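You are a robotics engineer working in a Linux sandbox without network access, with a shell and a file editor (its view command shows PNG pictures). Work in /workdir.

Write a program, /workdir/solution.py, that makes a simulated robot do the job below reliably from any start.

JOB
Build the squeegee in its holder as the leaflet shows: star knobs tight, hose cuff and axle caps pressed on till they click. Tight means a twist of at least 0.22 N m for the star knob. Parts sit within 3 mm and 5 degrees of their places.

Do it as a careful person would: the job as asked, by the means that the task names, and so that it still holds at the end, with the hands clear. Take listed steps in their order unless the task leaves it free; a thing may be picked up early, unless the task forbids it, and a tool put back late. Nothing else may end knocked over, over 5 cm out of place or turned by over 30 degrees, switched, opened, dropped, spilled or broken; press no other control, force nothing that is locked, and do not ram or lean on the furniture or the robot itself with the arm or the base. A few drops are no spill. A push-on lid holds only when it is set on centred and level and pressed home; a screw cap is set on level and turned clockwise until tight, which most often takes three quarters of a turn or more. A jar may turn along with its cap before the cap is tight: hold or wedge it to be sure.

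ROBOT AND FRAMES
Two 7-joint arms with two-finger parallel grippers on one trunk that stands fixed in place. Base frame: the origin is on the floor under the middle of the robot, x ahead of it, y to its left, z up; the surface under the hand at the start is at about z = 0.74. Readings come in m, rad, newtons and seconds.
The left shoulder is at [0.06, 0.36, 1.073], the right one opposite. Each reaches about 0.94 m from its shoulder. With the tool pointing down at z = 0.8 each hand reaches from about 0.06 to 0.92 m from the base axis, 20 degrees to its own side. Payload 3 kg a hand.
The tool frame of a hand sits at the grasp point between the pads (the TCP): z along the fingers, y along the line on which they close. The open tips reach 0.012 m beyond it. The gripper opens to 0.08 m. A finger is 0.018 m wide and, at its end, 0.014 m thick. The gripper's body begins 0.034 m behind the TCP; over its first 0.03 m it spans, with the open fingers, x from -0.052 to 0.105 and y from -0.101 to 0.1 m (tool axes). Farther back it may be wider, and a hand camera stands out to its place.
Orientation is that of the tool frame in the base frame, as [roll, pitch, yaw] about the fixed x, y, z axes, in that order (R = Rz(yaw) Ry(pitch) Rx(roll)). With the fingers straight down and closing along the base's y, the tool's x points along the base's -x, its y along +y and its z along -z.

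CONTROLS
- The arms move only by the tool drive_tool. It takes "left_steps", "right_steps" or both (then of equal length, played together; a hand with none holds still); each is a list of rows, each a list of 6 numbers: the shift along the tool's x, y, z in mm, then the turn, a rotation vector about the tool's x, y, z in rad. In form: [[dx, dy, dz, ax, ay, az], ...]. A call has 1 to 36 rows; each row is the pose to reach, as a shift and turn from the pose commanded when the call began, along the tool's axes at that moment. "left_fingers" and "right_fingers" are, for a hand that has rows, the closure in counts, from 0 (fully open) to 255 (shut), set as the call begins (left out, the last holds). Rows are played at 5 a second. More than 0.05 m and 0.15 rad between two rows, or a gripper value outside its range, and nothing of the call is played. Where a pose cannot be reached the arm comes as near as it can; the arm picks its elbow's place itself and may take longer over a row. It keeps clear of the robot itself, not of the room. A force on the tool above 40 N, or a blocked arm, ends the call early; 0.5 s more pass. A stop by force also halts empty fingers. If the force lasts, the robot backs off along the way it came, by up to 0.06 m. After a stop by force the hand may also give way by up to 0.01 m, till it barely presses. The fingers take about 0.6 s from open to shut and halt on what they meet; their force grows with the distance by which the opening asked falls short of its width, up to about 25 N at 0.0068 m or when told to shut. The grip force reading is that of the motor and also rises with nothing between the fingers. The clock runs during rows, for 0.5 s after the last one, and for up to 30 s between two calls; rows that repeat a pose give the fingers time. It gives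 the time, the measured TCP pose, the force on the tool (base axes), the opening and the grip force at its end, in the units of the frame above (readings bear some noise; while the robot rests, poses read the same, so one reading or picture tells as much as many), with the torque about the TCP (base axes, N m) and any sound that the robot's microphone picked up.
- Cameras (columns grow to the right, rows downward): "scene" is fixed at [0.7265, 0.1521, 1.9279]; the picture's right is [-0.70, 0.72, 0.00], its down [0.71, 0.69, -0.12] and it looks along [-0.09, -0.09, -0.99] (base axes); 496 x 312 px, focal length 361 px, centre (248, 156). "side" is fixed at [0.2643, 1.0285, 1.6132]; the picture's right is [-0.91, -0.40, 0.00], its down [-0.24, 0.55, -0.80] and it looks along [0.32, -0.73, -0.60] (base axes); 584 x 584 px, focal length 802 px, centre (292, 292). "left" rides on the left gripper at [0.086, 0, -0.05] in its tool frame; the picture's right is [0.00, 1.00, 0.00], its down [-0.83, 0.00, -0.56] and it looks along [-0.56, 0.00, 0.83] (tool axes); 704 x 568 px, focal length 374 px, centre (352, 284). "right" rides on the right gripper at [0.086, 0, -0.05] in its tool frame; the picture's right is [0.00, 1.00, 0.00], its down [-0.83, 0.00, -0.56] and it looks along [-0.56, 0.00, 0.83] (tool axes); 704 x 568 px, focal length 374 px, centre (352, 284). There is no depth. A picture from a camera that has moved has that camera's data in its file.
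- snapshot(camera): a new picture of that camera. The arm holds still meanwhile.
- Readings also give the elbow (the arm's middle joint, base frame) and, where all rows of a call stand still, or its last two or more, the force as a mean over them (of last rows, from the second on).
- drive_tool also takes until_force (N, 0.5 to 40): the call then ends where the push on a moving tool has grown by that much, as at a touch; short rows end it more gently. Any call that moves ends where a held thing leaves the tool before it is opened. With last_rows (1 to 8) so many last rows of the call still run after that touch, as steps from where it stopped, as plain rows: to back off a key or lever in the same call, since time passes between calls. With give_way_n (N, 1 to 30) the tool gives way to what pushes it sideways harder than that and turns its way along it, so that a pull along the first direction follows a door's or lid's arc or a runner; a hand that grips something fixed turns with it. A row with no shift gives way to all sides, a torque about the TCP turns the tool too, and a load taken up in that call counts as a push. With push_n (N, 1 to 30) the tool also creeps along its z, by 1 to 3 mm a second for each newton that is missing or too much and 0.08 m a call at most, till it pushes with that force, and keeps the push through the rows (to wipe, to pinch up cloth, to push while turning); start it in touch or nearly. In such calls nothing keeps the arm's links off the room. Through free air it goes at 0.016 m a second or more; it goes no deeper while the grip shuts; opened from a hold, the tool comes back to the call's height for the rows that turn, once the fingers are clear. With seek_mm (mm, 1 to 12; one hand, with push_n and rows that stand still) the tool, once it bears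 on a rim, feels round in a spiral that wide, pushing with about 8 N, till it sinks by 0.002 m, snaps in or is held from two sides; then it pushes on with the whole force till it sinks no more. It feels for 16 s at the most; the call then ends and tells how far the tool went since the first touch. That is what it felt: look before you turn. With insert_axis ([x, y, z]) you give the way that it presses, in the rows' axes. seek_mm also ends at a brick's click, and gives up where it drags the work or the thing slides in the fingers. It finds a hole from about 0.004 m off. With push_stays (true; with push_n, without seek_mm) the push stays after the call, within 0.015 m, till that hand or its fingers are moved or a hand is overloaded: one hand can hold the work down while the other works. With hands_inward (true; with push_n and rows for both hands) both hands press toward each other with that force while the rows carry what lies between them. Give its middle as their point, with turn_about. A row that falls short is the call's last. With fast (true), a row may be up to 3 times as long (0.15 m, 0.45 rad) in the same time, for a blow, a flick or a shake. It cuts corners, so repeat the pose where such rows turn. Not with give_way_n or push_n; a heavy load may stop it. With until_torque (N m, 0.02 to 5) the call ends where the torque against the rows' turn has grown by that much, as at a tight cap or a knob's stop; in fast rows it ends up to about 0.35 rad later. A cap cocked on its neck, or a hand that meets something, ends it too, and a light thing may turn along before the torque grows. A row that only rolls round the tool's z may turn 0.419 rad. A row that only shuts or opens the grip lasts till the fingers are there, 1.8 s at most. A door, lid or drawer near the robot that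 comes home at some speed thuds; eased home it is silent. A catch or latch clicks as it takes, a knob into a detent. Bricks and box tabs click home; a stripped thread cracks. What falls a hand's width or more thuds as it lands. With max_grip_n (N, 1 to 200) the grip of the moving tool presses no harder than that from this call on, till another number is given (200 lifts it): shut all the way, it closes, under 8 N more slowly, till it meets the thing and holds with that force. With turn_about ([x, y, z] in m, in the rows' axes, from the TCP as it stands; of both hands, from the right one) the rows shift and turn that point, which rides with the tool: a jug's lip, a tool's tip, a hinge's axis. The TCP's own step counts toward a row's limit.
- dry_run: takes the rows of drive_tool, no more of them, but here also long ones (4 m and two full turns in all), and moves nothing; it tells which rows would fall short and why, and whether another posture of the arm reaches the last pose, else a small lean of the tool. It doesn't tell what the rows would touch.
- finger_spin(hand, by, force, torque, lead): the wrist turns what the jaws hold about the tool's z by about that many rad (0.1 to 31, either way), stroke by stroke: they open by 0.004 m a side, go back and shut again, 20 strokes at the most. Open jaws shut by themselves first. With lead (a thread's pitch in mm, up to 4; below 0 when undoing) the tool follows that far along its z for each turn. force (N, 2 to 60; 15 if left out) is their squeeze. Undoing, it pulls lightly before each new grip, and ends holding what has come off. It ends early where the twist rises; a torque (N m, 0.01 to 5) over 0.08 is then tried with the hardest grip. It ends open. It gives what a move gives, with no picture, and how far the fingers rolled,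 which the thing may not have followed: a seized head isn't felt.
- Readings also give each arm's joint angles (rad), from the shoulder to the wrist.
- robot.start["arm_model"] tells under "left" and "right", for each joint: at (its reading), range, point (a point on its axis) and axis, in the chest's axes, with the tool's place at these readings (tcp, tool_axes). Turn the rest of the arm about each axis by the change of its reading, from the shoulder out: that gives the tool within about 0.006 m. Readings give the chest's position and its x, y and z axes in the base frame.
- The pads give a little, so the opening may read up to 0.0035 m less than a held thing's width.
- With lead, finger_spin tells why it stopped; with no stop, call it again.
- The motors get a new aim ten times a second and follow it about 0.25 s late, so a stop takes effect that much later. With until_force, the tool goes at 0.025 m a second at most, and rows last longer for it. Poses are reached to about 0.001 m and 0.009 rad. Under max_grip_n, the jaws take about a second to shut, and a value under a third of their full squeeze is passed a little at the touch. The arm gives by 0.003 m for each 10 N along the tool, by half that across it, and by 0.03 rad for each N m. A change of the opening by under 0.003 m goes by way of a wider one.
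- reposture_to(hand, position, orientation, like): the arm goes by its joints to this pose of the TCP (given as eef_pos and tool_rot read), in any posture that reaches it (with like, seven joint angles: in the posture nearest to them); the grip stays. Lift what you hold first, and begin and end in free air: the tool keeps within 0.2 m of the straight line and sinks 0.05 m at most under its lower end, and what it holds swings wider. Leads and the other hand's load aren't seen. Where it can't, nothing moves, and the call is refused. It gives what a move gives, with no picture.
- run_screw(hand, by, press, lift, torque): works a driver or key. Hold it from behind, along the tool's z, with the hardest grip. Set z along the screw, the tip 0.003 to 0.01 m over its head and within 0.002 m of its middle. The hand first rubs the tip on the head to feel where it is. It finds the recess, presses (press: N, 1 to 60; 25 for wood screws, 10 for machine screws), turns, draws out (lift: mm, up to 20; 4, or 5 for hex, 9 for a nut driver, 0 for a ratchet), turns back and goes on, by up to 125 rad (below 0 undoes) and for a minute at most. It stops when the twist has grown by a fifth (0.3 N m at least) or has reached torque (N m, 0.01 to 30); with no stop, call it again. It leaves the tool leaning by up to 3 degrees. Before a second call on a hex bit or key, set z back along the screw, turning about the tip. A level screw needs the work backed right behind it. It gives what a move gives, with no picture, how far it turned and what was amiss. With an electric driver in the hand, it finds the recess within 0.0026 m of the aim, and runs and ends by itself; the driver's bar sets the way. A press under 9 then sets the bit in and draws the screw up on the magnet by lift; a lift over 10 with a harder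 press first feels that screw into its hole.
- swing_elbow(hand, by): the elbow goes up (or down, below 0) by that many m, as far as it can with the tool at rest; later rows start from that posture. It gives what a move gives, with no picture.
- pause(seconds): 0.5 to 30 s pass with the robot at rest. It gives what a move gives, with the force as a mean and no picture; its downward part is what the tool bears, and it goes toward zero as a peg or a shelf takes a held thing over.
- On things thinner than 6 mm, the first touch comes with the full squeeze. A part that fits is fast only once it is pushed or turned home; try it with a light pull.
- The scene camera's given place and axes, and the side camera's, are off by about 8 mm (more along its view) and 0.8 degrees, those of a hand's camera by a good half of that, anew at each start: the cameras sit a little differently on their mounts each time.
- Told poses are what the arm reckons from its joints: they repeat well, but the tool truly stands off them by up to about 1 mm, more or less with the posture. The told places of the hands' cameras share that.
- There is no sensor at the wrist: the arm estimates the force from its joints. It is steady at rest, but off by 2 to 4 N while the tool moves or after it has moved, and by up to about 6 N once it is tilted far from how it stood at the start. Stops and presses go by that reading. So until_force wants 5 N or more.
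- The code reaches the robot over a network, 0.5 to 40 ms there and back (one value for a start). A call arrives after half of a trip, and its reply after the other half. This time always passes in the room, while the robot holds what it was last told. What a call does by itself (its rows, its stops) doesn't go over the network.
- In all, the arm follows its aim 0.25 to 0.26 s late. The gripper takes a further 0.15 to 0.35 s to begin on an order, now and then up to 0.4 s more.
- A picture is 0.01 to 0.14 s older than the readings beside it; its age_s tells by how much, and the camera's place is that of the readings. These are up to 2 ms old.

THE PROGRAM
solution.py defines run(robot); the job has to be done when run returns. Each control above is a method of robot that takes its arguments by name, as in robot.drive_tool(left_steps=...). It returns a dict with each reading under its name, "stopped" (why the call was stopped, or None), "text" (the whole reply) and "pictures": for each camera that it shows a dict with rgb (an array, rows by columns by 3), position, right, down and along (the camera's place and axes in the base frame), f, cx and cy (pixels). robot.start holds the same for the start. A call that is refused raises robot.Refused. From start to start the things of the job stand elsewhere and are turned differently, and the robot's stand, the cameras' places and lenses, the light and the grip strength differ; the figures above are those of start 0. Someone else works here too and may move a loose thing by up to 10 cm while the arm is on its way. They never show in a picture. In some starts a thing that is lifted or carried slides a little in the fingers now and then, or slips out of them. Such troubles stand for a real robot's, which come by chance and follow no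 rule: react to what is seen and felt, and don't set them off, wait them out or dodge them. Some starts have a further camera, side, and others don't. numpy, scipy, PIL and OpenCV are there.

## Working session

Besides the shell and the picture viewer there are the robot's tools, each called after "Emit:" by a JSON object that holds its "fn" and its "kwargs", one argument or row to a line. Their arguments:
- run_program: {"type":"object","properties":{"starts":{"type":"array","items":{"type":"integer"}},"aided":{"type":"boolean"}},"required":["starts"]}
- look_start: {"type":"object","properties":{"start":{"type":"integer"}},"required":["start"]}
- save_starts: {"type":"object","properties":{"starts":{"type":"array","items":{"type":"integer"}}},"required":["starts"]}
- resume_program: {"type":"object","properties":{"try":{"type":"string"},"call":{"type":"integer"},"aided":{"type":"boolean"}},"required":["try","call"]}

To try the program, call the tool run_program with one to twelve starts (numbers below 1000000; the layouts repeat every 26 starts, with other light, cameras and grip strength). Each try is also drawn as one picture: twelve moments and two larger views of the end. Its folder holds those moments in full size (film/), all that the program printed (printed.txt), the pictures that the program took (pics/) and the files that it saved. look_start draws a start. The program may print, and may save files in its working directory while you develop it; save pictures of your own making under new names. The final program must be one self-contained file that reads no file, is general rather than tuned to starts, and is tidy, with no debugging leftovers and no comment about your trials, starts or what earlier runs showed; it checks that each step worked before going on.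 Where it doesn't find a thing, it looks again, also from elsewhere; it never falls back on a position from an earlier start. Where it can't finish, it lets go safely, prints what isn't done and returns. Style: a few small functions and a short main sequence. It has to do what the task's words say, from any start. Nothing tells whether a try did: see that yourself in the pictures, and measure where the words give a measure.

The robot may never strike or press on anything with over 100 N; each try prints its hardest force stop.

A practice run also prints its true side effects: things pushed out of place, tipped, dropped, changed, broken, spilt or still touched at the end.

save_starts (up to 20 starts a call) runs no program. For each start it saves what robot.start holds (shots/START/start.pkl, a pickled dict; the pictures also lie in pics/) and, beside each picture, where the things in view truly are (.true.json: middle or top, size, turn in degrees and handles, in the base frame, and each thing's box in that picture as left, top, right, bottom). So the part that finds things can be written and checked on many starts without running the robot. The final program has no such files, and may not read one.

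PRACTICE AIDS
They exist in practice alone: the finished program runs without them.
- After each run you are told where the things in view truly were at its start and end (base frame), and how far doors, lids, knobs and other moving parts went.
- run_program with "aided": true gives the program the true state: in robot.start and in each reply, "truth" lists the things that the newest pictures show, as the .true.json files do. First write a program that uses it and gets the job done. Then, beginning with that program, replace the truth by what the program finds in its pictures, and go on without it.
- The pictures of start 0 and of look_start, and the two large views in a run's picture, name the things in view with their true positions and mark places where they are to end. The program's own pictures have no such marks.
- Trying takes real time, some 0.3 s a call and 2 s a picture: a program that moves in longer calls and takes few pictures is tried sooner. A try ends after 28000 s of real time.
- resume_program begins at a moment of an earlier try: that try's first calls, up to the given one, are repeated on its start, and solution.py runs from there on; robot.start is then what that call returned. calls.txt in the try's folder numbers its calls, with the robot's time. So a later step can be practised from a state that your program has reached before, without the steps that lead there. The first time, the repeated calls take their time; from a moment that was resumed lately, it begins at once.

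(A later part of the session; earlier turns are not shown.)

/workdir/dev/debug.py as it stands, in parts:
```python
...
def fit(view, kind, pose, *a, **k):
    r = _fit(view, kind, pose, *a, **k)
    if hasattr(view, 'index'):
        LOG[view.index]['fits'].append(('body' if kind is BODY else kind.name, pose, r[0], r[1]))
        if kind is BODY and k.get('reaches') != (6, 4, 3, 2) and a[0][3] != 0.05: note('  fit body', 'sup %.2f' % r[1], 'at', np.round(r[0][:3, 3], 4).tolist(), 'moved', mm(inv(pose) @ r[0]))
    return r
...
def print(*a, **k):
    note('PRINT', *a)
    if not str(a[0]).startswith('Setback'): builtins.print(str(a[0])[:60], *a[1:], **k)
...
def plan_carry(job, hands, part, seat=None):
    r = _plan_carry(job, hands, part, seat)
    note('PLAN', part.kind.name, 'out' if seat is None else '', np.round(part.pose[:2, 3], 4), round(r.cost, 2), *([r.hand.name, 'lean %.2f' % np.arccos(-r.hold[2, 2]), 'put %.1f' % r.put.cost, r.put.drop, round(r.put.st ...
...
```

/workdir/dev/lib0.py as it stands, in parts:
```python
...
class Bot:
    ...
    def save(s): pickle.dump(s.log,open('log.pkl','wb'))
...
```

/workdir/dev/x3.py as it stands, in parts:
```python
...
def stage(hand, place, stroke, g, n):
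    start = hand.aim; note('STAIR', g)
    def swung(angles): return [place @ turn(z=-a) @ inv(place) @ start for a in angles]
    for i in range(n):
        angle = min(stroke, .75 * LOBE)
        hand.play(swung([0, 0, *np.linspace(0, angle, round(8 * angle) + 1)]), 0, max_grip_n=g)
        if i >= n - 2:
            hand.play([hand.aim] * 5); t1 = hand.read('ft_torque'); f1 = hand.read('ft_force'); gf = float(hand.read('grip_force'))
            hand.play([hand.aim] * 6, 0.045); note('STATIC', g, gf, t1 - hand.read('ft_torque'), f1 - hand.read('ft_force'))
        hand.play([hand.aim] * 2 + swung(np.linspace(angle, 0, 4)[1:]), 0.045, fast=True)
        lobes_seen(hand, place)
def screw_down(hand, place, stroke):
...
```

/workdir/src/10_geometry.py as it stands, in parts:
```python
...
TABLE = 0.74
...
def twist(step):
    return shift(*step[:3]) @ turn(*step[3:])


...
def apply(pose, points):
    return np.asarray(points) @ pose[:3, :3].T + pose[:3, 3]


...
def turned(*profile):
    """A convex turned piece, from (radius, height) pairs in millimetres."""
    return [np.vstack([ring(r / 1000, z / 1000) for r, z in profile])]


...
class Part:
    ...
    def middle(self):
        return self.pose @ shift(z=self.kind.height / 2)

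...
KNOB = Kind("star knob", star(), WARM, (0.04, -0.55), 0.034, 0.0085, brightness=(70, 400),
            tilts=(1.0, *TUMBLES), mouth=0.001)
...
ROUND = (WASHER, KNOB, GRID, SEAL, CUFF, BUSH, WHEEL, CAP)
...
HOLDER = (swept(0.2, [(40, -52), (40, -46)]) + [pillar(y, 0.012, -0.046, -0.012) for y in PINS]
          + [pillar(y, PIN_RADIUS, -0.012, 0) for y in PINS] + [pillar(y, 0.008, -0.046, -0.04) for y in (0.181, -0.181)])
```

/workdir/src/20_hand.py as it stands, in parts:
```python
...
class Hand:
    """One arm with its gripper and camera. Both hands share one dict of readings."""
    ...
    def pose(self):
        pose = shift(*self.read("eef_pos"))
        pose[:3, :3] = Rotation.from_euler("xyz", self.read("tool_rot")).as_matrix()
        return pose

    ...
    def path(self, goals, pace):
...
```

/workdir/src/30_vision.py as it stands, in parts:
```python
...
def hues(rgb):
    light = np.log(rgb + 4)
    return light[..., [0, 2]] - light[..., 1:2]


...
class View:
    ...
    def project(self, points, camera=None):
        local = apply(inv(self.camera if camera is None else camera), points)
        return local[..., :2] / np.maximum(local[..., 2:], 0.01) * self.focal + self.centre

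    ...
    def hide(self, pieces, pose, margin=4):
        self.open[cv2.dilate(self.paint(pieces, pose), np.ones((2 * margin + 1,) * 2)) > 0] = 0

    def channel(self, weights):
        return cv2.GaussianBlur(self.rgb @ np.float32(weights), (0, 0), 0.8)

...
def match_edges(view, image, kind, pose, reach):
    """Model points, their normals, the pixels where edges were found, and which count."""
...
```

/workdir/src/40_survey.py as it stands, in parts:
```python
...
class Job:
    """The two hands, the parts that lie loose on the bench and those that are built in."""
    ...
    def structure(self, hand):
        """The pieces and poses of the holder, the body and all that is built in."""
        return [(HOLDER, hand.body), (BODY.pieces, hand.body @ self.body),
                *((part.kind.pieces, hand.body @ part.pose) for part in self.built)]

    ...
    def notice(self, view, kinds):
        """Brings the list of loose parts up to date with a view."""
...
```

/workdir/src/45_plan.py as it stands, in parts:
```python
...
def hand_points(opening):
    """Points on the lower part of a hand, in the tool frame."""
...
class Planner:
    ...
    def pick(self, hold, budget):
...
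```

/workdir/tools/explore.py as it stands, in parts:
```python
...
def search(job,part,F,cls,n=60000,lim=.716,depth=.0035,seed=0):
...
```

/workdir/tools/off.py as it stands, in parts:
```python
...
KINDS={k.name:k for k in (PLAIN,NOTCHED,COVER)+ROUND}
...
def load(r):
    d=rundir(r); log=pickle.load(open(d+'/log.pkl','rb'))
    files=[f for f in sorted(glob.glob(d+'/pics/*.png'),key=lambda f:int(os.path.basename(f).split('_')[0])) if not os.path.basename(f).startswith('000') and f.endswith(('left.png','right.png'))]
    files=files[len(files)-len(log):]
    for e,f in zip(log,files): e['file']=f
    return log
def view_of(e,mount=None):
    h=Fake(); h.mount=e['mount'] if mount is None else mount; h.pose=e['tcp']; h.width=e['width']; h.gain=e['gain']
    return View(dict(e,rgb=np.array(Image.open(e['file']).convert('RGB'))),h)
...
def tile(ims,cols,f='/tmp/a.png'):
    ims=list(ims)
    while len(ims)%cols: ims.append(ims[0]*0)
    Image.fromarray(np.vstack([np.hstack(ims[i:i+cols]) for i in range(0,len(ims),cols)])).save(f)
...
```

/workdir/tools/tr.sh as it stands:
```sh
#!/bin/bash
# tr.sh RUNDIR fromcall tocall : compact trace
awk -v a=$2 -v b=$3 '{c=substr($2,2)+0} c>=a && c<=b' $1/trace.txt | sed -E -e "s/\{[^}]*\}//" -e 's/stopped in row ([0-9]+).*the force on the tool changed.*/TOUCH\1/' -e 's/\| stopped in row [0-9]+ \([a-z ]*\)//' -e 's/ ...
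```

View /tmp/a.png

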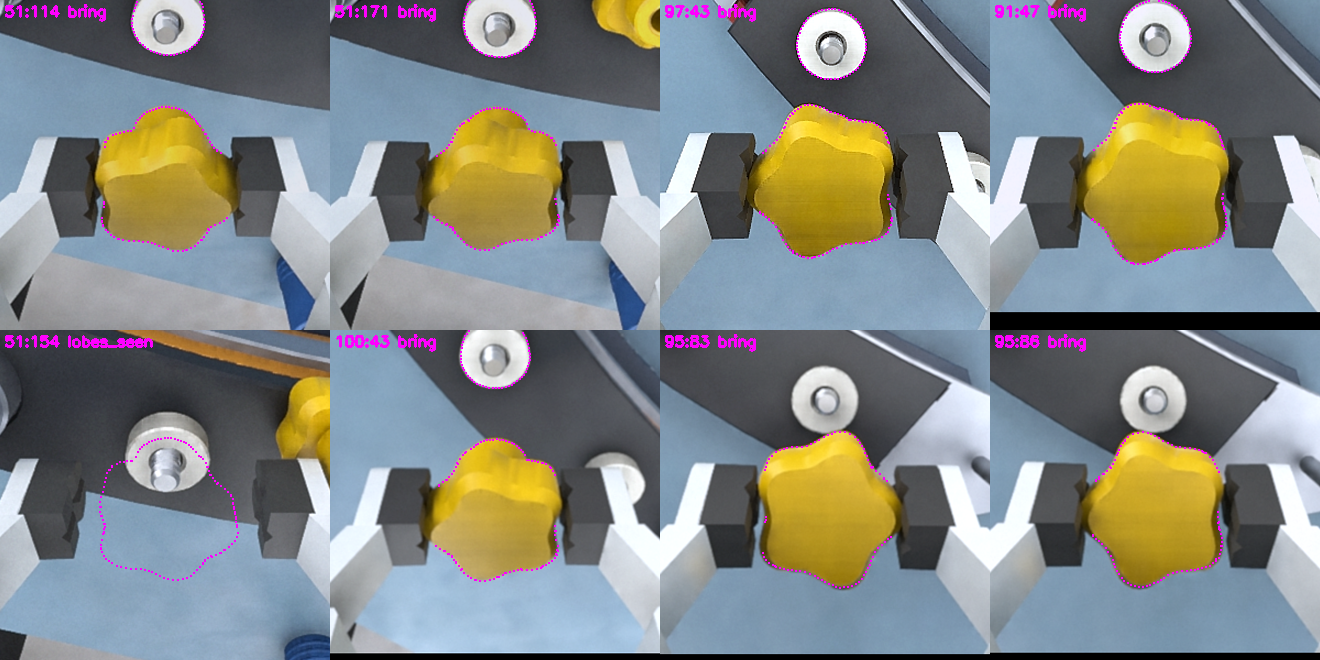

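```bash
cd /workdir && for s in 102 94 80 100; do echo "== $s"; grep -B7 "PRINT Setback: the .* hand was stopped" runs/028_start$s/trace.txt | grep -v "PRINT\|trim" | sed -E -e "s/\{[^}]*\}//" -e 's/ T \[[^]]*\]//' -e 's/miss \[[^]]*\]//' -e 's/stopped in row ([0-9]+).*left the tool.*/DROP\1/' | cut -c1-150 | grep "GRASP\|take\|DROP"; done; echo; W=210 tools/tr.sh runs/028_start81 70 92; echo; W=210 tools/tr.sh runs/028_start51 116 130
```

```text
== 102
[1478 c648 v92 3504] GRASP debris grid cost 0.00 play 16 slide 0
[1480 c650 v92 3506] l take>grip 1 w>0.0000  p [0.6293, -0.1562, 0.7634]  F [1.2, -0.1, 2.0] w 0.0208 37.2 
[1485 c651 v92 3512] l carry>go 26   p [0.8043, 0.151, 0.8723]  F [2.0, 0.0, 2.2] w 0.0 28.7 DROP23
[1583 c711 v101 3635] GRASP hose cuff cost 0.00 play 16 slide 0
[1586 c713 v101 3638] l take>grip 1 w>0.0000  p [0.7042, 0.0008, 0.7815]  F [1.8, 0.6, 0.0] w 0.0384 37.1 
[1590 c714 v101 3641] l carry>go 19   p [0.7887, 0.1516, 0.9002]  F [1.5, 0.9, 1.6] w 0.0 28.9 DROP15
== 94
[1527 c691 v104 3460] GRASP neck seal cost 0.00 play 16 slide 0
[1531 c693 v104 3463] l take>grip 1 w>0.0000  p [0.7111, 0.367, 0.7582]  F [-2.5, 2.2, 0.9] w 0.0074 5.7 
[1534 c694 v104 3467] l carry>go 31   p [0.7176, 0.0936, 0.7879]  F [-0.8, 1.5, -0.2] w 0.0 21.2 DROP17
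== 80
[1453 c633 v98 3338] GRASP neck seal cost 0.00 play 16 slide 0
[1457 c635 v98 3341] l take>grip 1 w>0.0000  p [0.6659, 0.5354, 0.7561]  F [-0.7, -0.7, 1.6] w 0.0084 6.0 
[1461 c636 v98 3346] l carry>go 33   p [0.7112, 0.1706, 0.7986]  F [-0.1, -0.8, 0.9] w 0.0012 0.1 DROP21
== 100
[1557 c691 v104 3541] GRASP bumper wheel cost 0.00 play 16 slide 0
[1560 c693 v104 3544] r take>grip 1 w>0.0000  p [0.7021, -0.1488, 0.7599]  F [-1.2, -1.4, 0.2] w 0.0528 30.8 
[1562 c694 v104 3547] r carry>go 19   p [0.7199, -0.1323, 0.7926]  F [-0.8, 1.7, -0.2] w 0.0 15.9 DROP7

c70 v21 l let_go>grip 1 w>0.0388  p [0.7287 0.0597 0.7887] miss [0.5 0.1 0.0 -2.5 -8.6 1.0] F [-0.1 0.6 -0.3] w 0.0388 0.0 
c71 v21 l let_go>go 4   p [0.7282 0.06 0.8388] miss [-0.0 0.4 0.1 -2.5 -8.6 1.0] F [-0.4 0.5 0.2] w 0.0388 0.0 
c72 v21 l travel>go 22 w>0.0800  p [0.6637 0.0607 0.9461] miss [-0.2 0.5 0.4 -1.5 -3.0 1.4] F [-1.5 0.6 -0.2] w 0.0796 0.1 
c73 v22   fit body sup 0.04 at [0.8038 0.0985 0.7918] moved [-0.1 -1.6 -0.3 -1.2 0.0 3.7]
c73 v22 SIGHT [-77.0 -39.6 -26.8 8.2 0.7 96.9]
c73 v22 PLAN axle cap out [0.8668 0.3092] 2.45 left lean 0.12 put 0.0 0 0
c74 v22 l travel>go 14 w>0.0380  p [0.8698 0.31 0.806] miss [0.4 0.5 0.7 -0.7 -7.1 -1.3] F [-0.2 1.1 1.0] w 0.0382 0.0 
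c75 v22 l trim>go 3 w>0.0380  p [0.8697 0.31 0.8062] miss [0.3 0.5 0.9 -0.7 -7.1 -1.3] F [-0.1 0.9 1.0] w 0.0382 0.0 
c76 v22 l approach>trim 2   p [0.8695 0.3091 0.8046] miss [0.1 -0.4 -0.7 -5.6 0.3 -1.8] F [-0.7 0.6 1.0] w 0.0382 0.0 
c77 v23 PLAN axle cap out [0.8666 0.3109] 1.81 left lean 0.80 put 0.0 0 0
c78 v23 l travel>go 22 w>0.0380  p [0.8663 0.3084 0.7738] miss [0.5 -0.5 -0.2 1.9 1.9 1.5] F [-0.9 1.1 0.1] w 0.0382 0.2 
c79 v23 l trim>go 3 w>0.0380  p [0.8663 0.3085 0.7738] miss [0.5 -0.4 -0.2 1.9 1.9 1.5] F [-0.9 0.9 0.2] w 0.0382 0.2 
c80 v23 l approach>trim 2   p [0.8655 0.3088 0.7741] miss [0.2 -0.5 -0.2 -3.3 -0.1 1.5] F [-0.5 0.9 0.4] w 0.0382 0.1 
c80 v23 GRASP axle cap cost 1.00 play 16 slide 0
c81 v23 l grasp>feel 6   p [0.866 0.3086 0.7562] miss [0.2 -0.3 -0.6 2.8 1.5 1.5] F [-0.1 1.3 0.1] w 0.0382 0.1 
c82 v23 l take>grip 1 w>0.0000  p [0.8706 0.307 0.7574] miss [4.8 -1.9 0.6 0.4 -6.7 -2.2] F [0.8 0.7 0.0] w 0.0224 4.9 
c83 v23 l carry>go 21   p [0.7106 0.5805 0.7639] miss [-1.4 1.4 -0.9 -0.9 0.7 -2.0] F [0.6 0.9 0.3] w 0.0242 0.0 
c84 v23 l set_out>feel 5   p [0.7125 0.5785 0.7579] miss [0.5 -0.6 0.6 -0.9 0.7 -2.0] F [-0.2 0.5 0.5] w 0.0242 0.1 
c85 v23 l let_go>grip 1 w>0.0322  p [0.7125 0.5785 0.758] miss [0.5 -0.6 0.7 -0.9 0.7 -2.0] F [-0.3 0.6 0.7] w 0.0322 0.1 
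c86 v23 l let_go>go 4   p [0.7117 0.5791 0.8076] miss [-0.3 0.0 0.3 -0.9 0.7 -2.0] F [-0.2 0.7 0.4] w 0.0322 0.1 
c86 v23 PLAN flanged bush out [ 0.9182 -0.1509] 0.7 right lean 0.70 put 0.0 0 0
c86 v23 PLAN flanged bush out [ 0.9182 -0.1509] 0.7 right lean 0.70 put 0.0 0 0
c87 v23 l travel>go 11   p [0.6802 0.5102 1.0004] miss [0.2 0.1 0.4 -0.0 1.2 -5.5] F [-1.4 1.8 -0.4] w 0.0322 0.0 
c88 v23 r travel>go 16 w>0.0320  p [0.9155 -0.151 0.8034] miss [-0.9 0.4 -1.6 3.4 4.0 -1.5] F [2.5 -0.7 -0.4] w 0.0316 0.0 
c89 v23 r trim>go 3 w>0.0320  p [0.9167 -0.1515 0.8064] miss [0.3 -0.1 1.4 -4.7 0.8 0.3] F [2.4 -0.2 -0.2] w 0.0316 0.0 
c90 v23 r approach>trim 2   p [0.9166 -0.1516 0.8045] miss [0.2 -0.2 -0.5 -4.7 0.8 0.3] F [2.0 -0.1 0.3] w 0.0316 0.0 
c91 v24 PLAN flanged bush out [ 0.9165 -0.1516] 0.6 right lean 0.60 put 0.0 0 0
c92 v24 r travel>go 10 w>0.0320  p [0.9153 -0.1521 0.779] miss [0.5 -0.1 -1.0 0.9 -1.8 -0.7] F [1.9 0.1 0.3] w 0.0316 0.0 

c116 v27   fit body sup 0.67 at [0.8044 -0.001 0.7922] moved [-0.8 -0.4 -0.2 4.0 -0.1 1.2]
c116 v27 SIGHT [0.0 0.0 0.0 0.0 0.0 0.0]
c116 v27 STEP 0 plain rubber strip
c116 v27 MARK before 0 plain rubber strip 116
c117 v27 l travel>go 7 w>0.0800  p [0.6168 -0.0 1.0005] miss [-0.1 0.6 -0.3 1.5 4.0 -3.4] F [-0.6 1.2 1.8] w 0.0796 0.0 
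c119 v28 l travel>go 18 w>0.0800  p [0.5851 0.1195 0.8584] miss [-0.3 0.6 -0.4 0.6 3.5 -3.0] F [0.1 -0.3 -0.1] w 0.0796 0.1 
c121 v29 l pick_arc>go 5 w>0.0220  p [0.587 0.1194 0.8175] miss [0.1 0.9 -0.2 -1.0 5.8 -1.8] F [1.0 -0.1 0.5] w 0.0221 0.1 
c122 v29 l pick_arc>feel 8   p [0.5874 0.1182 0.8018] miss [0.5 -0.3 9.1 0.9 5.5 -1.8] F [-0.7 -0.8 1.1] w 0.0221 0.0 TOUCH7
c123 v29 l pick_arc>feel 4   p [0.5865 0.1195 0.8018] miss [-0.4 1.0 9.1 2.4 -4.0 -2.8] F [-0.9 0.4 1.0] w 0.0221 0.2 TOUCH3
c123 v29 PRINT Setback: the fingers struck the plain rubber strip.
c124 v29 l let_go>grip 1 w>0.0301  p [0.5865 0.1194 0.8018] miss [0.0 -0.1 0.0 0.0 -0.0 0.0] F [-0.9 -0.7 0.2] w 0.0299 0.1 
c125 v29 l let_go>go 4   p [0.5864 0.1193 0.8515] miss [-0.1 -0.2 -0.3 -0.0 -0.0 2.0] F [0.5 -1.0 -0.9] w 0.0299 0.1 
c126 v29 l travel>go 18 w>0.0800  p [0.6169 -0.0002 1.0007] miss [-0.0 0.4 -0.1 -3.3 2.0 0.6] F [-1.1 1.0 0.8] w 0.08 0.1 
c128 v30 l travel>go 18 w>0.0800  p [0.5807 0.0578 0.8592] miss [-0.2 -0.1 0.2 -3.2 -1.1 4.1] F [-0.5 1.1 2.1] w 0.08 0.1 
c130 v31 l pick_arc>go 5 w>0.0220  p [0.582 0.0576 0.8177] miss [0.0 -0.1 -0.1 -5.2 -0.8 4.3] F [0.4 -0.3 0.9] w 0.0216 0.0 
```

```bash
cd /workdir && cat tools/off.py | head -60; python3 tools/off.py runs/028_start81 2 0.93 22 23
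```

```text
"""offline access to the program's code and to the views of a run"""
import glob,pickle,sys,os,json
from PIL import Image
exec(''.join(open(f).read() for f in sorted(glob.glob('/workdir/src/*.py'))))
np.set_printoptions(precision=4,suppress=True,linewidth=200)
Kind.__repr__=lambda s:s.name
KINDS={k.name:k for k in (PLAIN,NOTCHED,COVER)+ROUND}
def mm(p): return np.round(untwist(p)*1000,1).tolist()
class Fake: pass
def rundir(r):
    r=str(r)
    return r if os.path.isdir(r) and '/' in r else sorted(glob.glob(f'/workdir/runs/{int(r):03d}_*'))[0]
def load(r):
    d=rundir(r); log=pickle.load(open(d+'/log.pkl','rb'))
    files=[f for f in sorted(glob.glob(d+'/pics/*.png'),key=lambda f:int(os.path.basename(f).split('_')[0])) if not os.path.basename(f).startswith('000') and f.endswith(('left.png','right.png'))]
    files=files[len(files)-len(log):]
    for e,f in zip(log,files): e['file']=f
    return log
def view_of(e,mount=None):
    h=Fake(); h.mount=e['mount'] if mount is None else mount; h.pose=e['tcp']; h.width=e['width']; h.gain=e['gain']
    return View(dict(e,rgb=np.array(Image.open(e['file']).convert('RGB'))),h)
def draw(v,fits,zoom=1.0,crop=None):
    im=np.clip(v.rgb,0,255).astype(np.uint8)
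    M=np.array([[zoom,0,0],[0,zoom,0]],float); size=(int(704*zoom),int(568*zoom))
    if crop is not None: M[:,2]=crop[2]/2-zoom*np.array(crop[:2]); size=(crop[2],crop[2])
    im=cv2.warpAffine(im,M,size,flags=cv2.INTER_CUBIC) if zoom>=1 or crop is not None else cv2.resize(im,size,interpolation=cv2.INTER_AREA)
    for name,pose in fits:
        k=KINDS.get(name); p,n=outline(v,k,pose) if k else slot_edges(v,pose); uv=v.project(apply(pose,p)); uv=uv[v.shows(uv)]
        for q in np.round(uv@M[:,:2].T+M[:,2]).astype(int):
            if 0<=q[0]<size[0]-1 and 0<=q[1]<size[1]-1: im[q[1]:q[1]+1+(zoom>=.7),q[0]:q[0]+1+(zoom>=.7)]=(255,0,255) if k else (0,255,0)
    return im
def tile(ims,cols,f='/tmp/a.png'):
    ims=list(ims)
    while len(ims)%cols: ims.append(ims[0]*0)
    Image.fromarray(np.vstack([np.hstack(ims[i:i+cols]) for i in range(0,len(ims),cols)])).save(f)
if __name__=='__main__':
    log=load(sys.argv[1]); cols=int(sys.argv[2]); zoom=float(sys.argv[3]); idx=[]
    for a in sys.argv[4:]: idx+=list(range(*map(int,a.split(':')))) if ':' in a else [int(a)]
    ims=[]
    for i in idx or range(len(log)):
        if i>=len(log): break
        e=log[i]; v=view_of(e); last={}
        for n,_,p,s in e['fits']: last[n]=p
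        crop=None
        if zoom>1.5:
            ps=[(n,p) for n,p in last.items() if n!='body']
            crop=(*(v.project(apply(ps[-1][1],[0,0,KINDS[ps[-1][0]].height/2])) if ps else (352,400)),int(os.environ.get('SZ',360)))
        im=draw(v,last.items(),zoom,crop); cv2.putText(im,f"{i} {e['tag']}",(4,16),0,0.5,(255,0,255),2); ims.append(im)
    tile(ims,cols)
```

View /tmp/a.png

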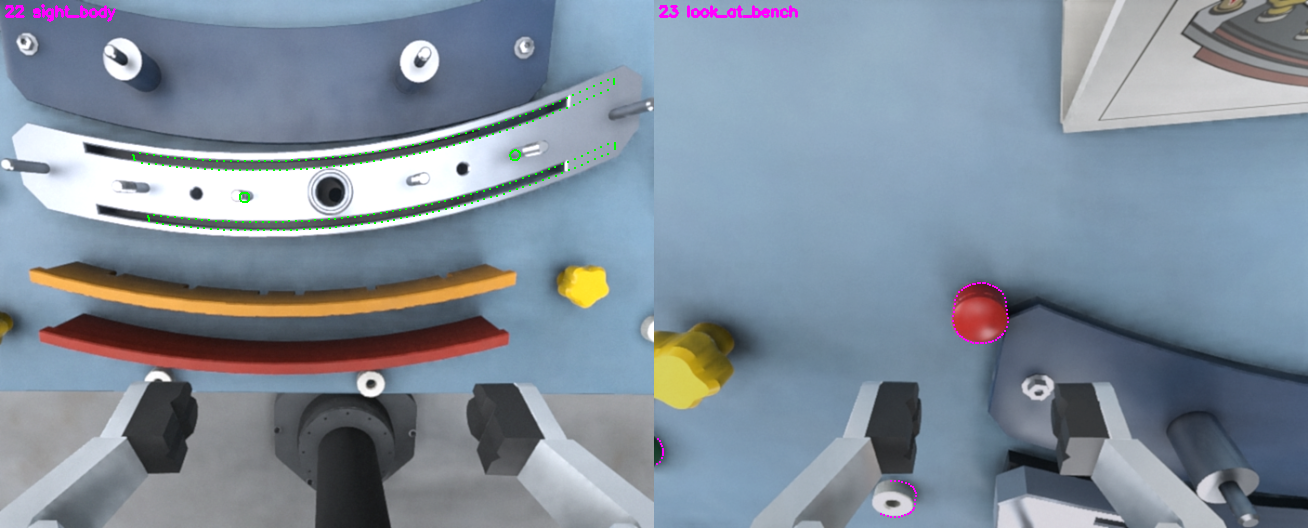

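```bash
cd /workdir && cat > tools/state.py <<'E'
"""offline job from a saved state"""
import sys; sys.path.insert(0,'/workdir/tools')
from off import *
def job_of(d,call):
    st=pickle.load(open(f'{d}/state_{call}.pkl','rb')); job=Job.__new__(Job); job.hands=[]
    for x in st['hands']:
        h=Hand.__new__(Hand); h.__dict__.update(x); h.readings=st['readings']; job.hands.append(h)
    job.missed=None; job.tried=[]; job.body=st['body']; job.leaflet=st['leaflet']
    job.loose,job.built=([Part(KINDS[n],p,s) for n,p,s in st[k]] for k in('loose','built'))
    return job
E
cat > /tmp/t.py <<'E'
import sys; sys.path.insert(0,'/workdir/tools')
from state import *
d='/workdir/runs/028_start81'; job=job_of(d,35); job.body=twist(np.array([-77.0,-39.6,-26.8,8.2,0.7,96.9])/1000)
log=load(d); v=view_of(log[23]); h=job.hands[0]
for p,q in job.structure(h): v.hide(p,q)
job.notice(v,ROUND)
cap=min(job.loose,key=lambda p:np.linalg.norm(p.pose[:2,3]-[.8666,.31])); print(cap.pose[:3,3],cap.score)
pl=plan_carry(job,[h],cap); P=pl.pick.pose; print(pl.cost,P[:3,3],P[:3,:3].round(2))
v=view_of(log[23]); im=np.clip(v.rgb,0,255).astype(np.uint8); z=4; c=v.project(cap.middle[:3,3])
M=np.array([[z,0,450-z*c[0]],[0,z,300-z*c[1]]]); im=cv2.warpAffine(im,M,(900,800),flags=cv2.INTER_CUBIC)
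def dots(pts,col):
    for q in (v.project(pts)@M[:,:2].T+M[:,2]).astype(int): cv2.circle(im,tuple(q.tolist()),2,col,-1)
for w,col in((pl.pick.opening,(0,255,0)),(0.022,(255,255,0))):
    p=apply(P,hand_points(w)); dots(p[p[:,2]<TABLE+.008],col)
for pc in HOLDER[:18]:
    p=apply(h.body,pc); dots(p[p[:,2]>TABLE+.003],(255,0,255))
Image.fromarray(im).save('/tmp/a.png')
E
python3 /tmp/t.py
```

```text
[0.8666 0.3109 0.74  ] 0.8695652173913043
1.8056360813232104 [0.8658 0.3089 0.7568] [[ 0.27  0.92  0.28]
 [ 0.64 -0.39  0.66]
 [ 0.72  0.   -0.7 ]]
```

View /tmp/a.png

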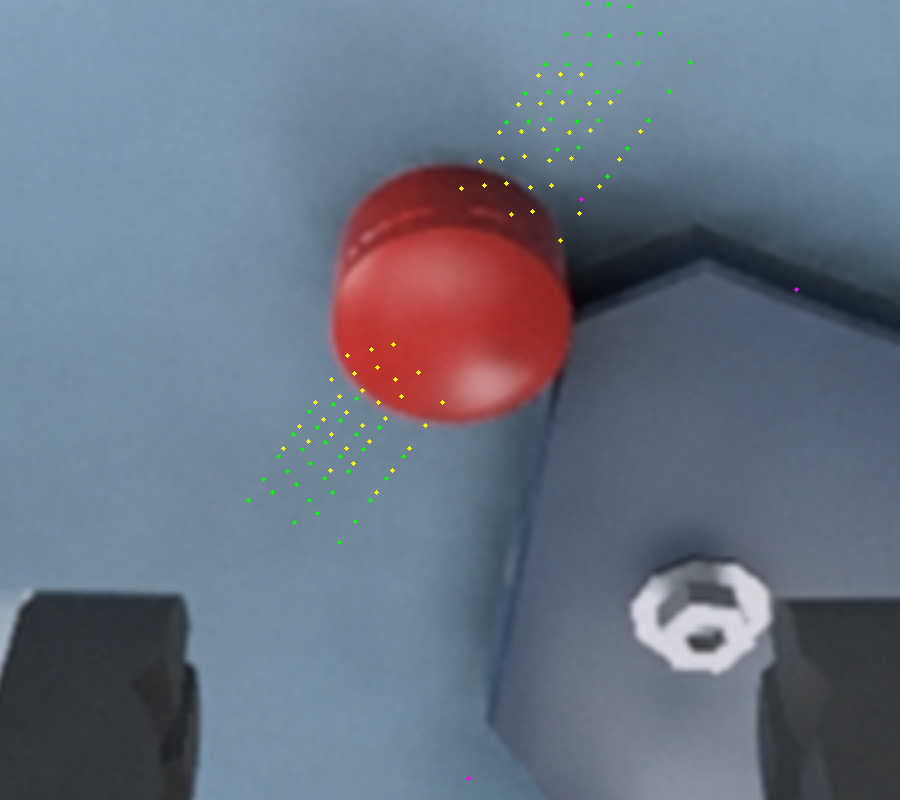

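```bash
cd /workdir && python3 - <<'E'
import re,glob,collections
takes=collections.Counter(); drops=collections.Counter(); ex=[]
for f in sorted(glob.glob('runs/0[12]*_start*/trace.txt')):
    run=int(f[5:8])
    if run<18: continue
    kind=None; t0=0
    for l in open(f):
        m=re.search(r'STEP \d+ (.*)',l)
        if m: kind=m.group(1).strip()
        m=re.search(r'GRASP (.*) cost',l)
        if m: kind=m.group(1)
        t=re.match(r'\[(\d+)',l)
        if re.search(r'take>(grip|play)',l): takes[kind]+=1; t0=int(t.group(1))
        if 'left the tool' in l and 'PRINT' not in l:
            drops[kind]+=1
            if kind and ('strip' in kind or 'cover' in kind or 'body' in kind): ex.append((f[5:-10],kind,int(t.group(1))-t0,re.search(r' p (\[[^\]]*\])',l).group(1)))
for k in takes: print(k,takes[k],drops[k])
for e in ex: print(e)
E
```

```text
plain rubber strip 90 2
notched rubber strip 94 0
clamp cover 93 9
thick washer 291 2
debris grid 87 2
neck seal 126 4
hose cuff 85 3
flanged bush 118 3
bumper wheel 200 7
axle cap 120 0
star knob 353 1
seat_body 11 1
clear_body 1 0
('019_start12', 'clamp cover', 2, '[0.7054, 0.0501, 0.8955]')
('019_start12', 'clamp cover', 3, '[0.7717, 0.0238, 0.9006]')
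('019_start12', 'clamp cover', 2, '[0.6622, -0.0116, 0.902]')
('019_start2', 'clamp cover', 2, '[0.7772, 0.0475, 0.9074]')
('020_start25', 'clamp cover', 2, '[0.6701, -0.0007, 0.8997]')
('021_start1', 'clamp cover', 2, '[0.6623, -0.0531, 0.9002]')
('021_start10', 'clamp cover', 2, '[0.6689, 0.0471, 0.9061]')
('024_start38', 'plain rubber strip', 2, '[0.6807, 0.1395, 0.9056]')
('024_start58', 'plain rubber strip', 2, '[0.6471, -0.1203, 0.906]')
('025_start8', 'clamp cover', 2, '[0.7521, -0.0484, 0.8673]')
('026_start10', 'seat_body', 3, '[0.8036, 0.0482, 0.858]')
('026_start69', 'clamp cover', 2, '[0.754, 0.149, 0.8639]')
```

```bash
cd /workdir && cat > /tmp/t.py <<'E'
import sys; sys.path.insert(0,'/workdir/tools')
from off import *
data=[]
for s in (81,82,90,91,95,97,102,100,85,94):
    log=load(f'/workdir/runs/028_start{s}'); n=0
    for e in log:
        f=[x for x in e['fits'] if x[0]=='star knob']
        if f and e['tag']=='bring' and n<3: data.append((view_of(e),f[0][2],'b')); n+=1
    ls=[e for e in log if e['tag']=='lobes_seen']
    for e in ls[3::12]:
        f=[x for x in e['fits'] if x[0]=='star knob']; data.append((view_of(e),f[-1][2],'l'))
print(len(data))
def model(p):
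    r,a1,a2,z0,c0,z1,c1,top=p
    ang=np.linspace(0,2*np.pi,40,endpoint=False); prof=a1*np.cos(5*ang)+a2*np.cos(10*ang)
    rings=[np.c_[(rr+prof)*np.cos(ang),(rr+prof)*np.sin(ang),np.full(40,z)]/1000 for rr,z in((r-c0,z0),(r,z0+c0),(r,z1),(r-c1,top))]
    w=[np.array([q[j] for q in rings for j in(i-1,i)]+[(0,0,z0/1000),(0,0,top/1000)]) for i in range(40)]
    return replace(KNOB,pieces=w+turned((8.2,0),(9.2,1),(9.2,z0+.2)))
def score(p,show=False):
    k=model(p); out=[]
    for v,pose,t in data:
        q,s=fit(v,k,pose,(0.001,0.001,0.0005,0.005,0.005,0.05),reaches=(4,3,2)); out.append(s)
    if show: print(np.round(out,2))
    return np.mean(out)
p=np.array([15.7,1.75,0,13.8,.8,24,2,26.]); best=score(p,True); print(best)
steps=np.array([.25,.25,.2,.7,.5,.6,.5,.4])
for it in range(4):
    for i in range(len(p)):
        for sg in(1,-1):
            q=p.copy(); q[i]+=sg*steps[i]; s=score(q)
            if s>best+.002: best,p=s,q; break
    print(it,best,p,flush=True)
    if it>=1: steps*=.6
score(p,True)
E
time python3 /tmp/t.py
```

```text
66
[0.62 0.68 0.65 0.63 0.61 0.65 0.66 0.63 0.63 0.67 0.5  0.66 0.44 0.43 0.54 0.65 0.59 0.64 0.61 0.67 0.54 0.52 0.6  0.67 0.54 0.58 0.6  0.68 0.69 0.64 0.61 0.6  0.62 0.58 0.4  0.67 0.76 0.57 0.67
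 0.69 0.37 0.59 0.75 0.66 0.72 0.63 0.77 0.46 0.62 0.65 0.6  0.57 0.62 0.59 0.7  0.67 0.65 0.65 0.62 0.68 0.7  0.65 0.7  0.58 0.5  0.66]
0.6173574422814799
0 0.6173574422814799 [15.7   1.75  0.   13.8   0.8  24.    2.   26.  ]
1 0.6173574422814799 [15.7   1.75  0.   13.8   0.8  24.    2.   26.  ]
2 0.634527360315724 [15.7   1.75  0.   13.8   0.8  23.64  2.   26.  ]
3 0.6390863149214997 [15.7   1.75  0.   13.8   0.62 23.64  2.   26.  ]
[0.67 0.62 0.69 0.67 0.62 0.62 0.71 0.73 0.64 0.62 0.52 0.64 0.49 0.4  0.51 0.58 0.62 0.56 0.65 0.74 0.63 0.54 0.69 0.72 0.6  0.73 0.55 0.69 0.63 0.67 0.61 0.54 0.72 0.64 0.44 0.69 0.84 0.57 0.62
 0.66 0.35 0.66 0.75 0.78 0.66 0.67 0.74 0.47 0.54 0.72 0.63 0.58 0.68 0.61 0.7  0.72 0.65 0.74 0.64 0.75 0.71 0.65 0.74 0.69 0.59 0.72]
real	0m46.880s
user	0m46.714s
sys	0m0.283s
```

```bash
cd /workdir && cat > /tmp/t.py <<'E'
import sys; sys.path.insert(0,'/workdir/tools')
from off import *
ims=[]
for s,i in((95,83),(82,65),(100,43)):
    e=load(f'/workdir/runs/028_start{s}')[i]; v=view_of(e); pose=[x for x in e['fits'] if x[0]=='star knob'][0][2]
    img=v.channel(KNOB.contrast); pts,n,found,clear=match_edges(v,img,KNOB,pose,2); px=v.project(apply(pose,pts)); miss=np.sum((px-found)*n,1)
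    z=2.7; c=v.project(apply(pose,[0,0,.018])); M=np.array([[z,0,220-z*c[0]],[0,z,220-z*c[1]]])
    im=cv2.warpAffine(np.clip(v.rgb,0,255).astype(np.uint8),M,(440,440),flags=cv2.INTER_CUBIC)
    for q,m,cl in zip((px@M[:,:2].T+M[:,2]).astype(int),miss,clear): cv2.circle(im,tuple(q.tolist()),1,(0,255,0) if cl and abs(m)<1.3 else (255,0,0) if cl else (0,0,255),-1)
    ims.append(im)
tile(ims,3)
E
python3 /tmp/t.py
```

```text
(no output)
```

View /tmp/a.png

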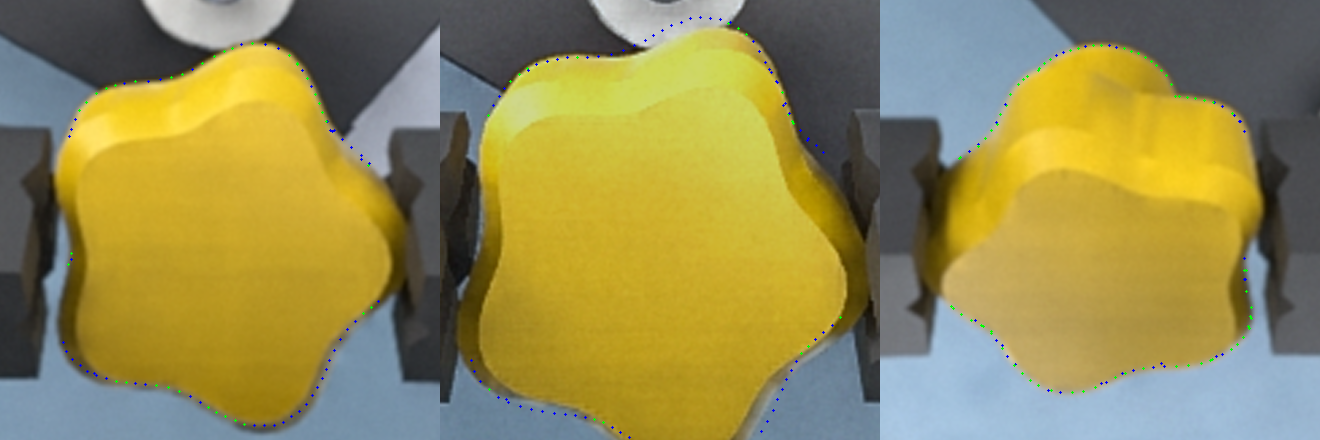

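```bash
cd /workdir && grep -H "HELD" runs/02[5-8]_*/trace.txt | sed -E 's/runs\/(0[0-9]+)_start([0-9]+).*v([0-9]+) [0-9]+\] HELD/\1 \2:\3/' | awk '{for(i=1;i<=NF;i++) if($i ~ /^\[/){s=$(i-1);break}} s<0.52' | cut -c1-110; grep -h "HELD" runs/02[5-8]_*/trace.txt | wc -l; grep -h "ONBODY is_seated\|ONBODY leave" runs/028_*/trace.txt | sed -E 's/.*ONBODY [a-z_]+ //' | awk '{for(i=1;i<=NF;i++) if($i ~ /^\[/){s=$(i-1);k=$(i-2);break}; n[k]++; if(!(k in lo)||s<lo[k])lo[k]=s} END{for(k in n)print k,n[k],lo[k]}'
```

```text
025 0:45 star knob 0.51 [-0.3, -0.5, 0.3, -1.2, -7.4, 10.9]
025 13:34 thick washer 0.0 [-0.0, -0.0, 0.0, 0.0, 0.0, 0.0]
025 24:55 star knob 0.49 [-0.1, -0.4, 0.3, 0.5, -2.7, -13.9]
025 25:18 squeegee body 0.17 [-0.7, 2.2, 1.2, -14.6, -125.0, -28.0]
025 25:21 squeegee body 0.12 [-1.0, 2.6, 0.2, -18.1, -163.4, -30.9]
025 25:23 squeegee body 0.08 [-1.9, 1.2, -0.7, -12.9, -183.2, -1.2]
025 3:17 squeegee body 0.1 [-0.2, 0.3, 0.1, -2.2, -45.5, 41.7]
025 4:52 star knob 0.37 [-1.9, 0.2, 1.4, -0.3, -3.9, 14.9]
026 10:22 plain rubber strip 0.5 [0.1, -0.5, 0.2, -2.1, -11.0, -4.9]
026 59:67 flanged bush 0.51 [-2.0, 0.3, 1.3, -0.3, -2.7, -0.2]
026 63:74 flanged bush 0.5 [-1.5, 0.1, 1.3, -0.1, 0.5, -0.0]
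026 66:96 flanged bush 0.47 [-1.5, 0.2, 1.3, -0.1, -3.3, -0.5]
026 69:58 star knob 0.51 [-1.1, 0.6, 1.0, 0.9, 2.0, -1.2]
026 81:68 star knob 0.46 [0.6, -0.5, -0.2, 0.7, -5.8, -3.1]
026 81:80 flanged bush 0.49 [-0.9, 0.3, 1.1, -0.1, -2.7, 0.7]
026 84:45 star knob 0.46 [-1.0, -0.0, 0.5, -1.7, -3.8, 9.1]
026 84:65 flanged bush 0.46 [0.2, 0.3, -0.3, -0.2, -0.4, 0.1]
028 102:79 star knob 0.49 [-0.9, 0.3, 0.2, 1.6, -3.7, -12.3]
028 80:48 star knob 0.51 [-1.0, -0.4, -1.1, -0.9, -7.7, -0.6]
028 81:144 star knob 0.51 [0.7, -0.4, -0.1, 0.3, -5.7, 0.2]
028 82:54 star knob 0.47 [0.7, -0.1, -0.2, 1.8, 0.3, -11.6]
028 82:65 star knob 0.33 [2.8, 0.3, -0.6, -2.2, 5.1, 52.6]
028 82:68 star knob 0.49 [1.1, 0.0, -0.6, 1.5, -4.0, -15.3]
028 94:112 flanged bush 0.47 [-1.7, 0.1, 1.4, -0.0, -3.4, -0.6]
028 95:83 star knob 0.39 [-0.7, -0.4, 0.3, 0.5, 0.1, 2.0]
028 95:86 star knob 0.43 [-0.9, -0.1, 0.4, -1.8, 5.9, 7.1]
028 95:89 star knob 0.48 [-0.7, -0.5, 0.3, 1.1, 1.2, -4.4]
505
grid 10 0.46
strip 24 0.57
wheel 20 0.92
washer 48 0.77
bush 20 0.67
knob 47 0.47
seal 11 0.53
cover 12 0.7
```

```bash
cd /workdir && ls pics dev | head -40
```

```text
dev:
debug.py
e1.py
e2.py
e3.py
e4.py
e5.py
layout_0.pkl
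layout_1.pkl
layout_10.pkl
layout_11.pkl
layout_12.pkl
layout_13.pkl
layout_14.pkl
layout_15.pkl
layout_16.pkl
layout_17.pkl
layout_18.pkl
layout_19.pkl
layout_2.pkl
layout_20.pkl
layout_21.pkl
layout_22.pkl
layout_24.pkl
layout_25.pkl
layout_3.pkl
layout_4.pkl
layout_6.pkl
layout_7.pkl
layout_8.pkl
layout_9.pkl
lib0.py
t1.py
t2.py
t3.py
x1.py
x2.py
x3.py

pics:
```

```bash
cd /workdir && cat > /tmp/t.py <<'E'
import sys; sys.path.insert(0,'/workdir/tools')
from off import *
best=[]
for s in (81,82,90,91,95,97,102,100,85,94,80,51):
    log=load(f'/workdir/runs/028_start{s}')
    for i,e in enumerate(log[:16]):
        rgb=np.array(Image.open(e['file']).convert('RGB')).astype(np.float32)*e['gain']
        h=hues(cv2.blur(rgb,(5,5))); m=(np.linalg.norm(h-[0.03,-0.05],axis=-1)<.06)&(rgb.mean(-1)>170)
        best.append((m[:330].mean(),s,i,e['file']))
best.sort(reverse=True); print([b[:3] for b in best[:6]])
tile([np.array(Image.open(b[3]).convert('RGB')) for b in best[:2]],2)
E
python3 /tmp/t.py
```

```text
[(np.float64(0.1128056129476584), 100, 3), (np.float64(0.09992252066115702), 100, 4), (np.float64(0.09330664600550964), 100, 2), (np.float64(0.05846246556473829), 85, 1), (np.float64(0.05049931129476584), 100, 0), (np.float64(0.043065599173553716), 100, 1)]
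```

View /tmp/a.png

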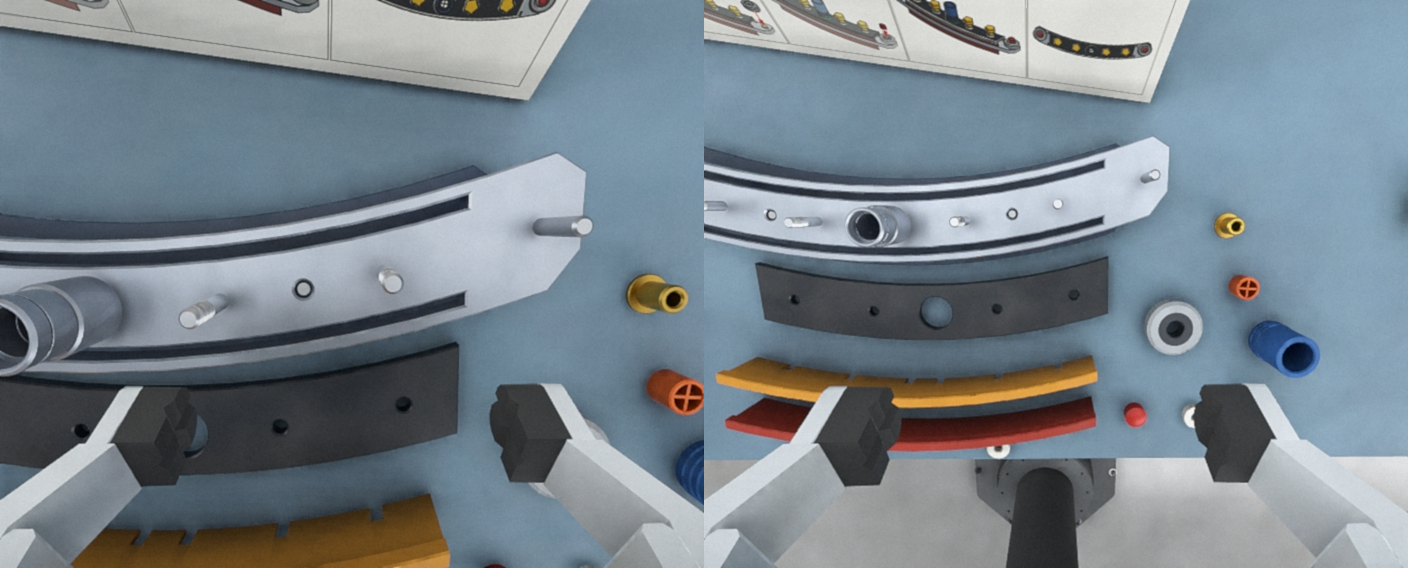

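```bash
cd /workdir && cat > /tmp/t.py <<'E'
import glob,numpy as np,cv2
from PIL import Image
fs=glob.glob('shots/*/pics/*left.png')+glob.glob('shots/*/pics/*right.png')+glob.glob('runs/00[1-4]_*/pics/*.png')
r=[]
for f in fs:
    a=np.array(Image.open(f).convert('RGB')).astype(float)
    g=cv2.Canny(a.astype(np.uint8),60,120); w=(a.min(-1)>150)&(np.ptp(a,axis=-1)<30)
    r.append(((cv2.blur(w.astype(np.float32),(25,25))>.4)&(g>0)).sum())
o=np.argsort(r)[::-1][:4]; print([fs[i] for i in o])
Image.open(fs[o[0]]).resize((1056,852),Image.LANCZOS).save('/tmp/a.png')
E
python3 /tmp/t.py
```

```text
['runs/003_start0/pics/002_right.png', 'runs/004_start0/pics/051_right.png', 'runs/003_start0/pics/010_right.png', 'runs/003_start0/pics/006_right.png']
```

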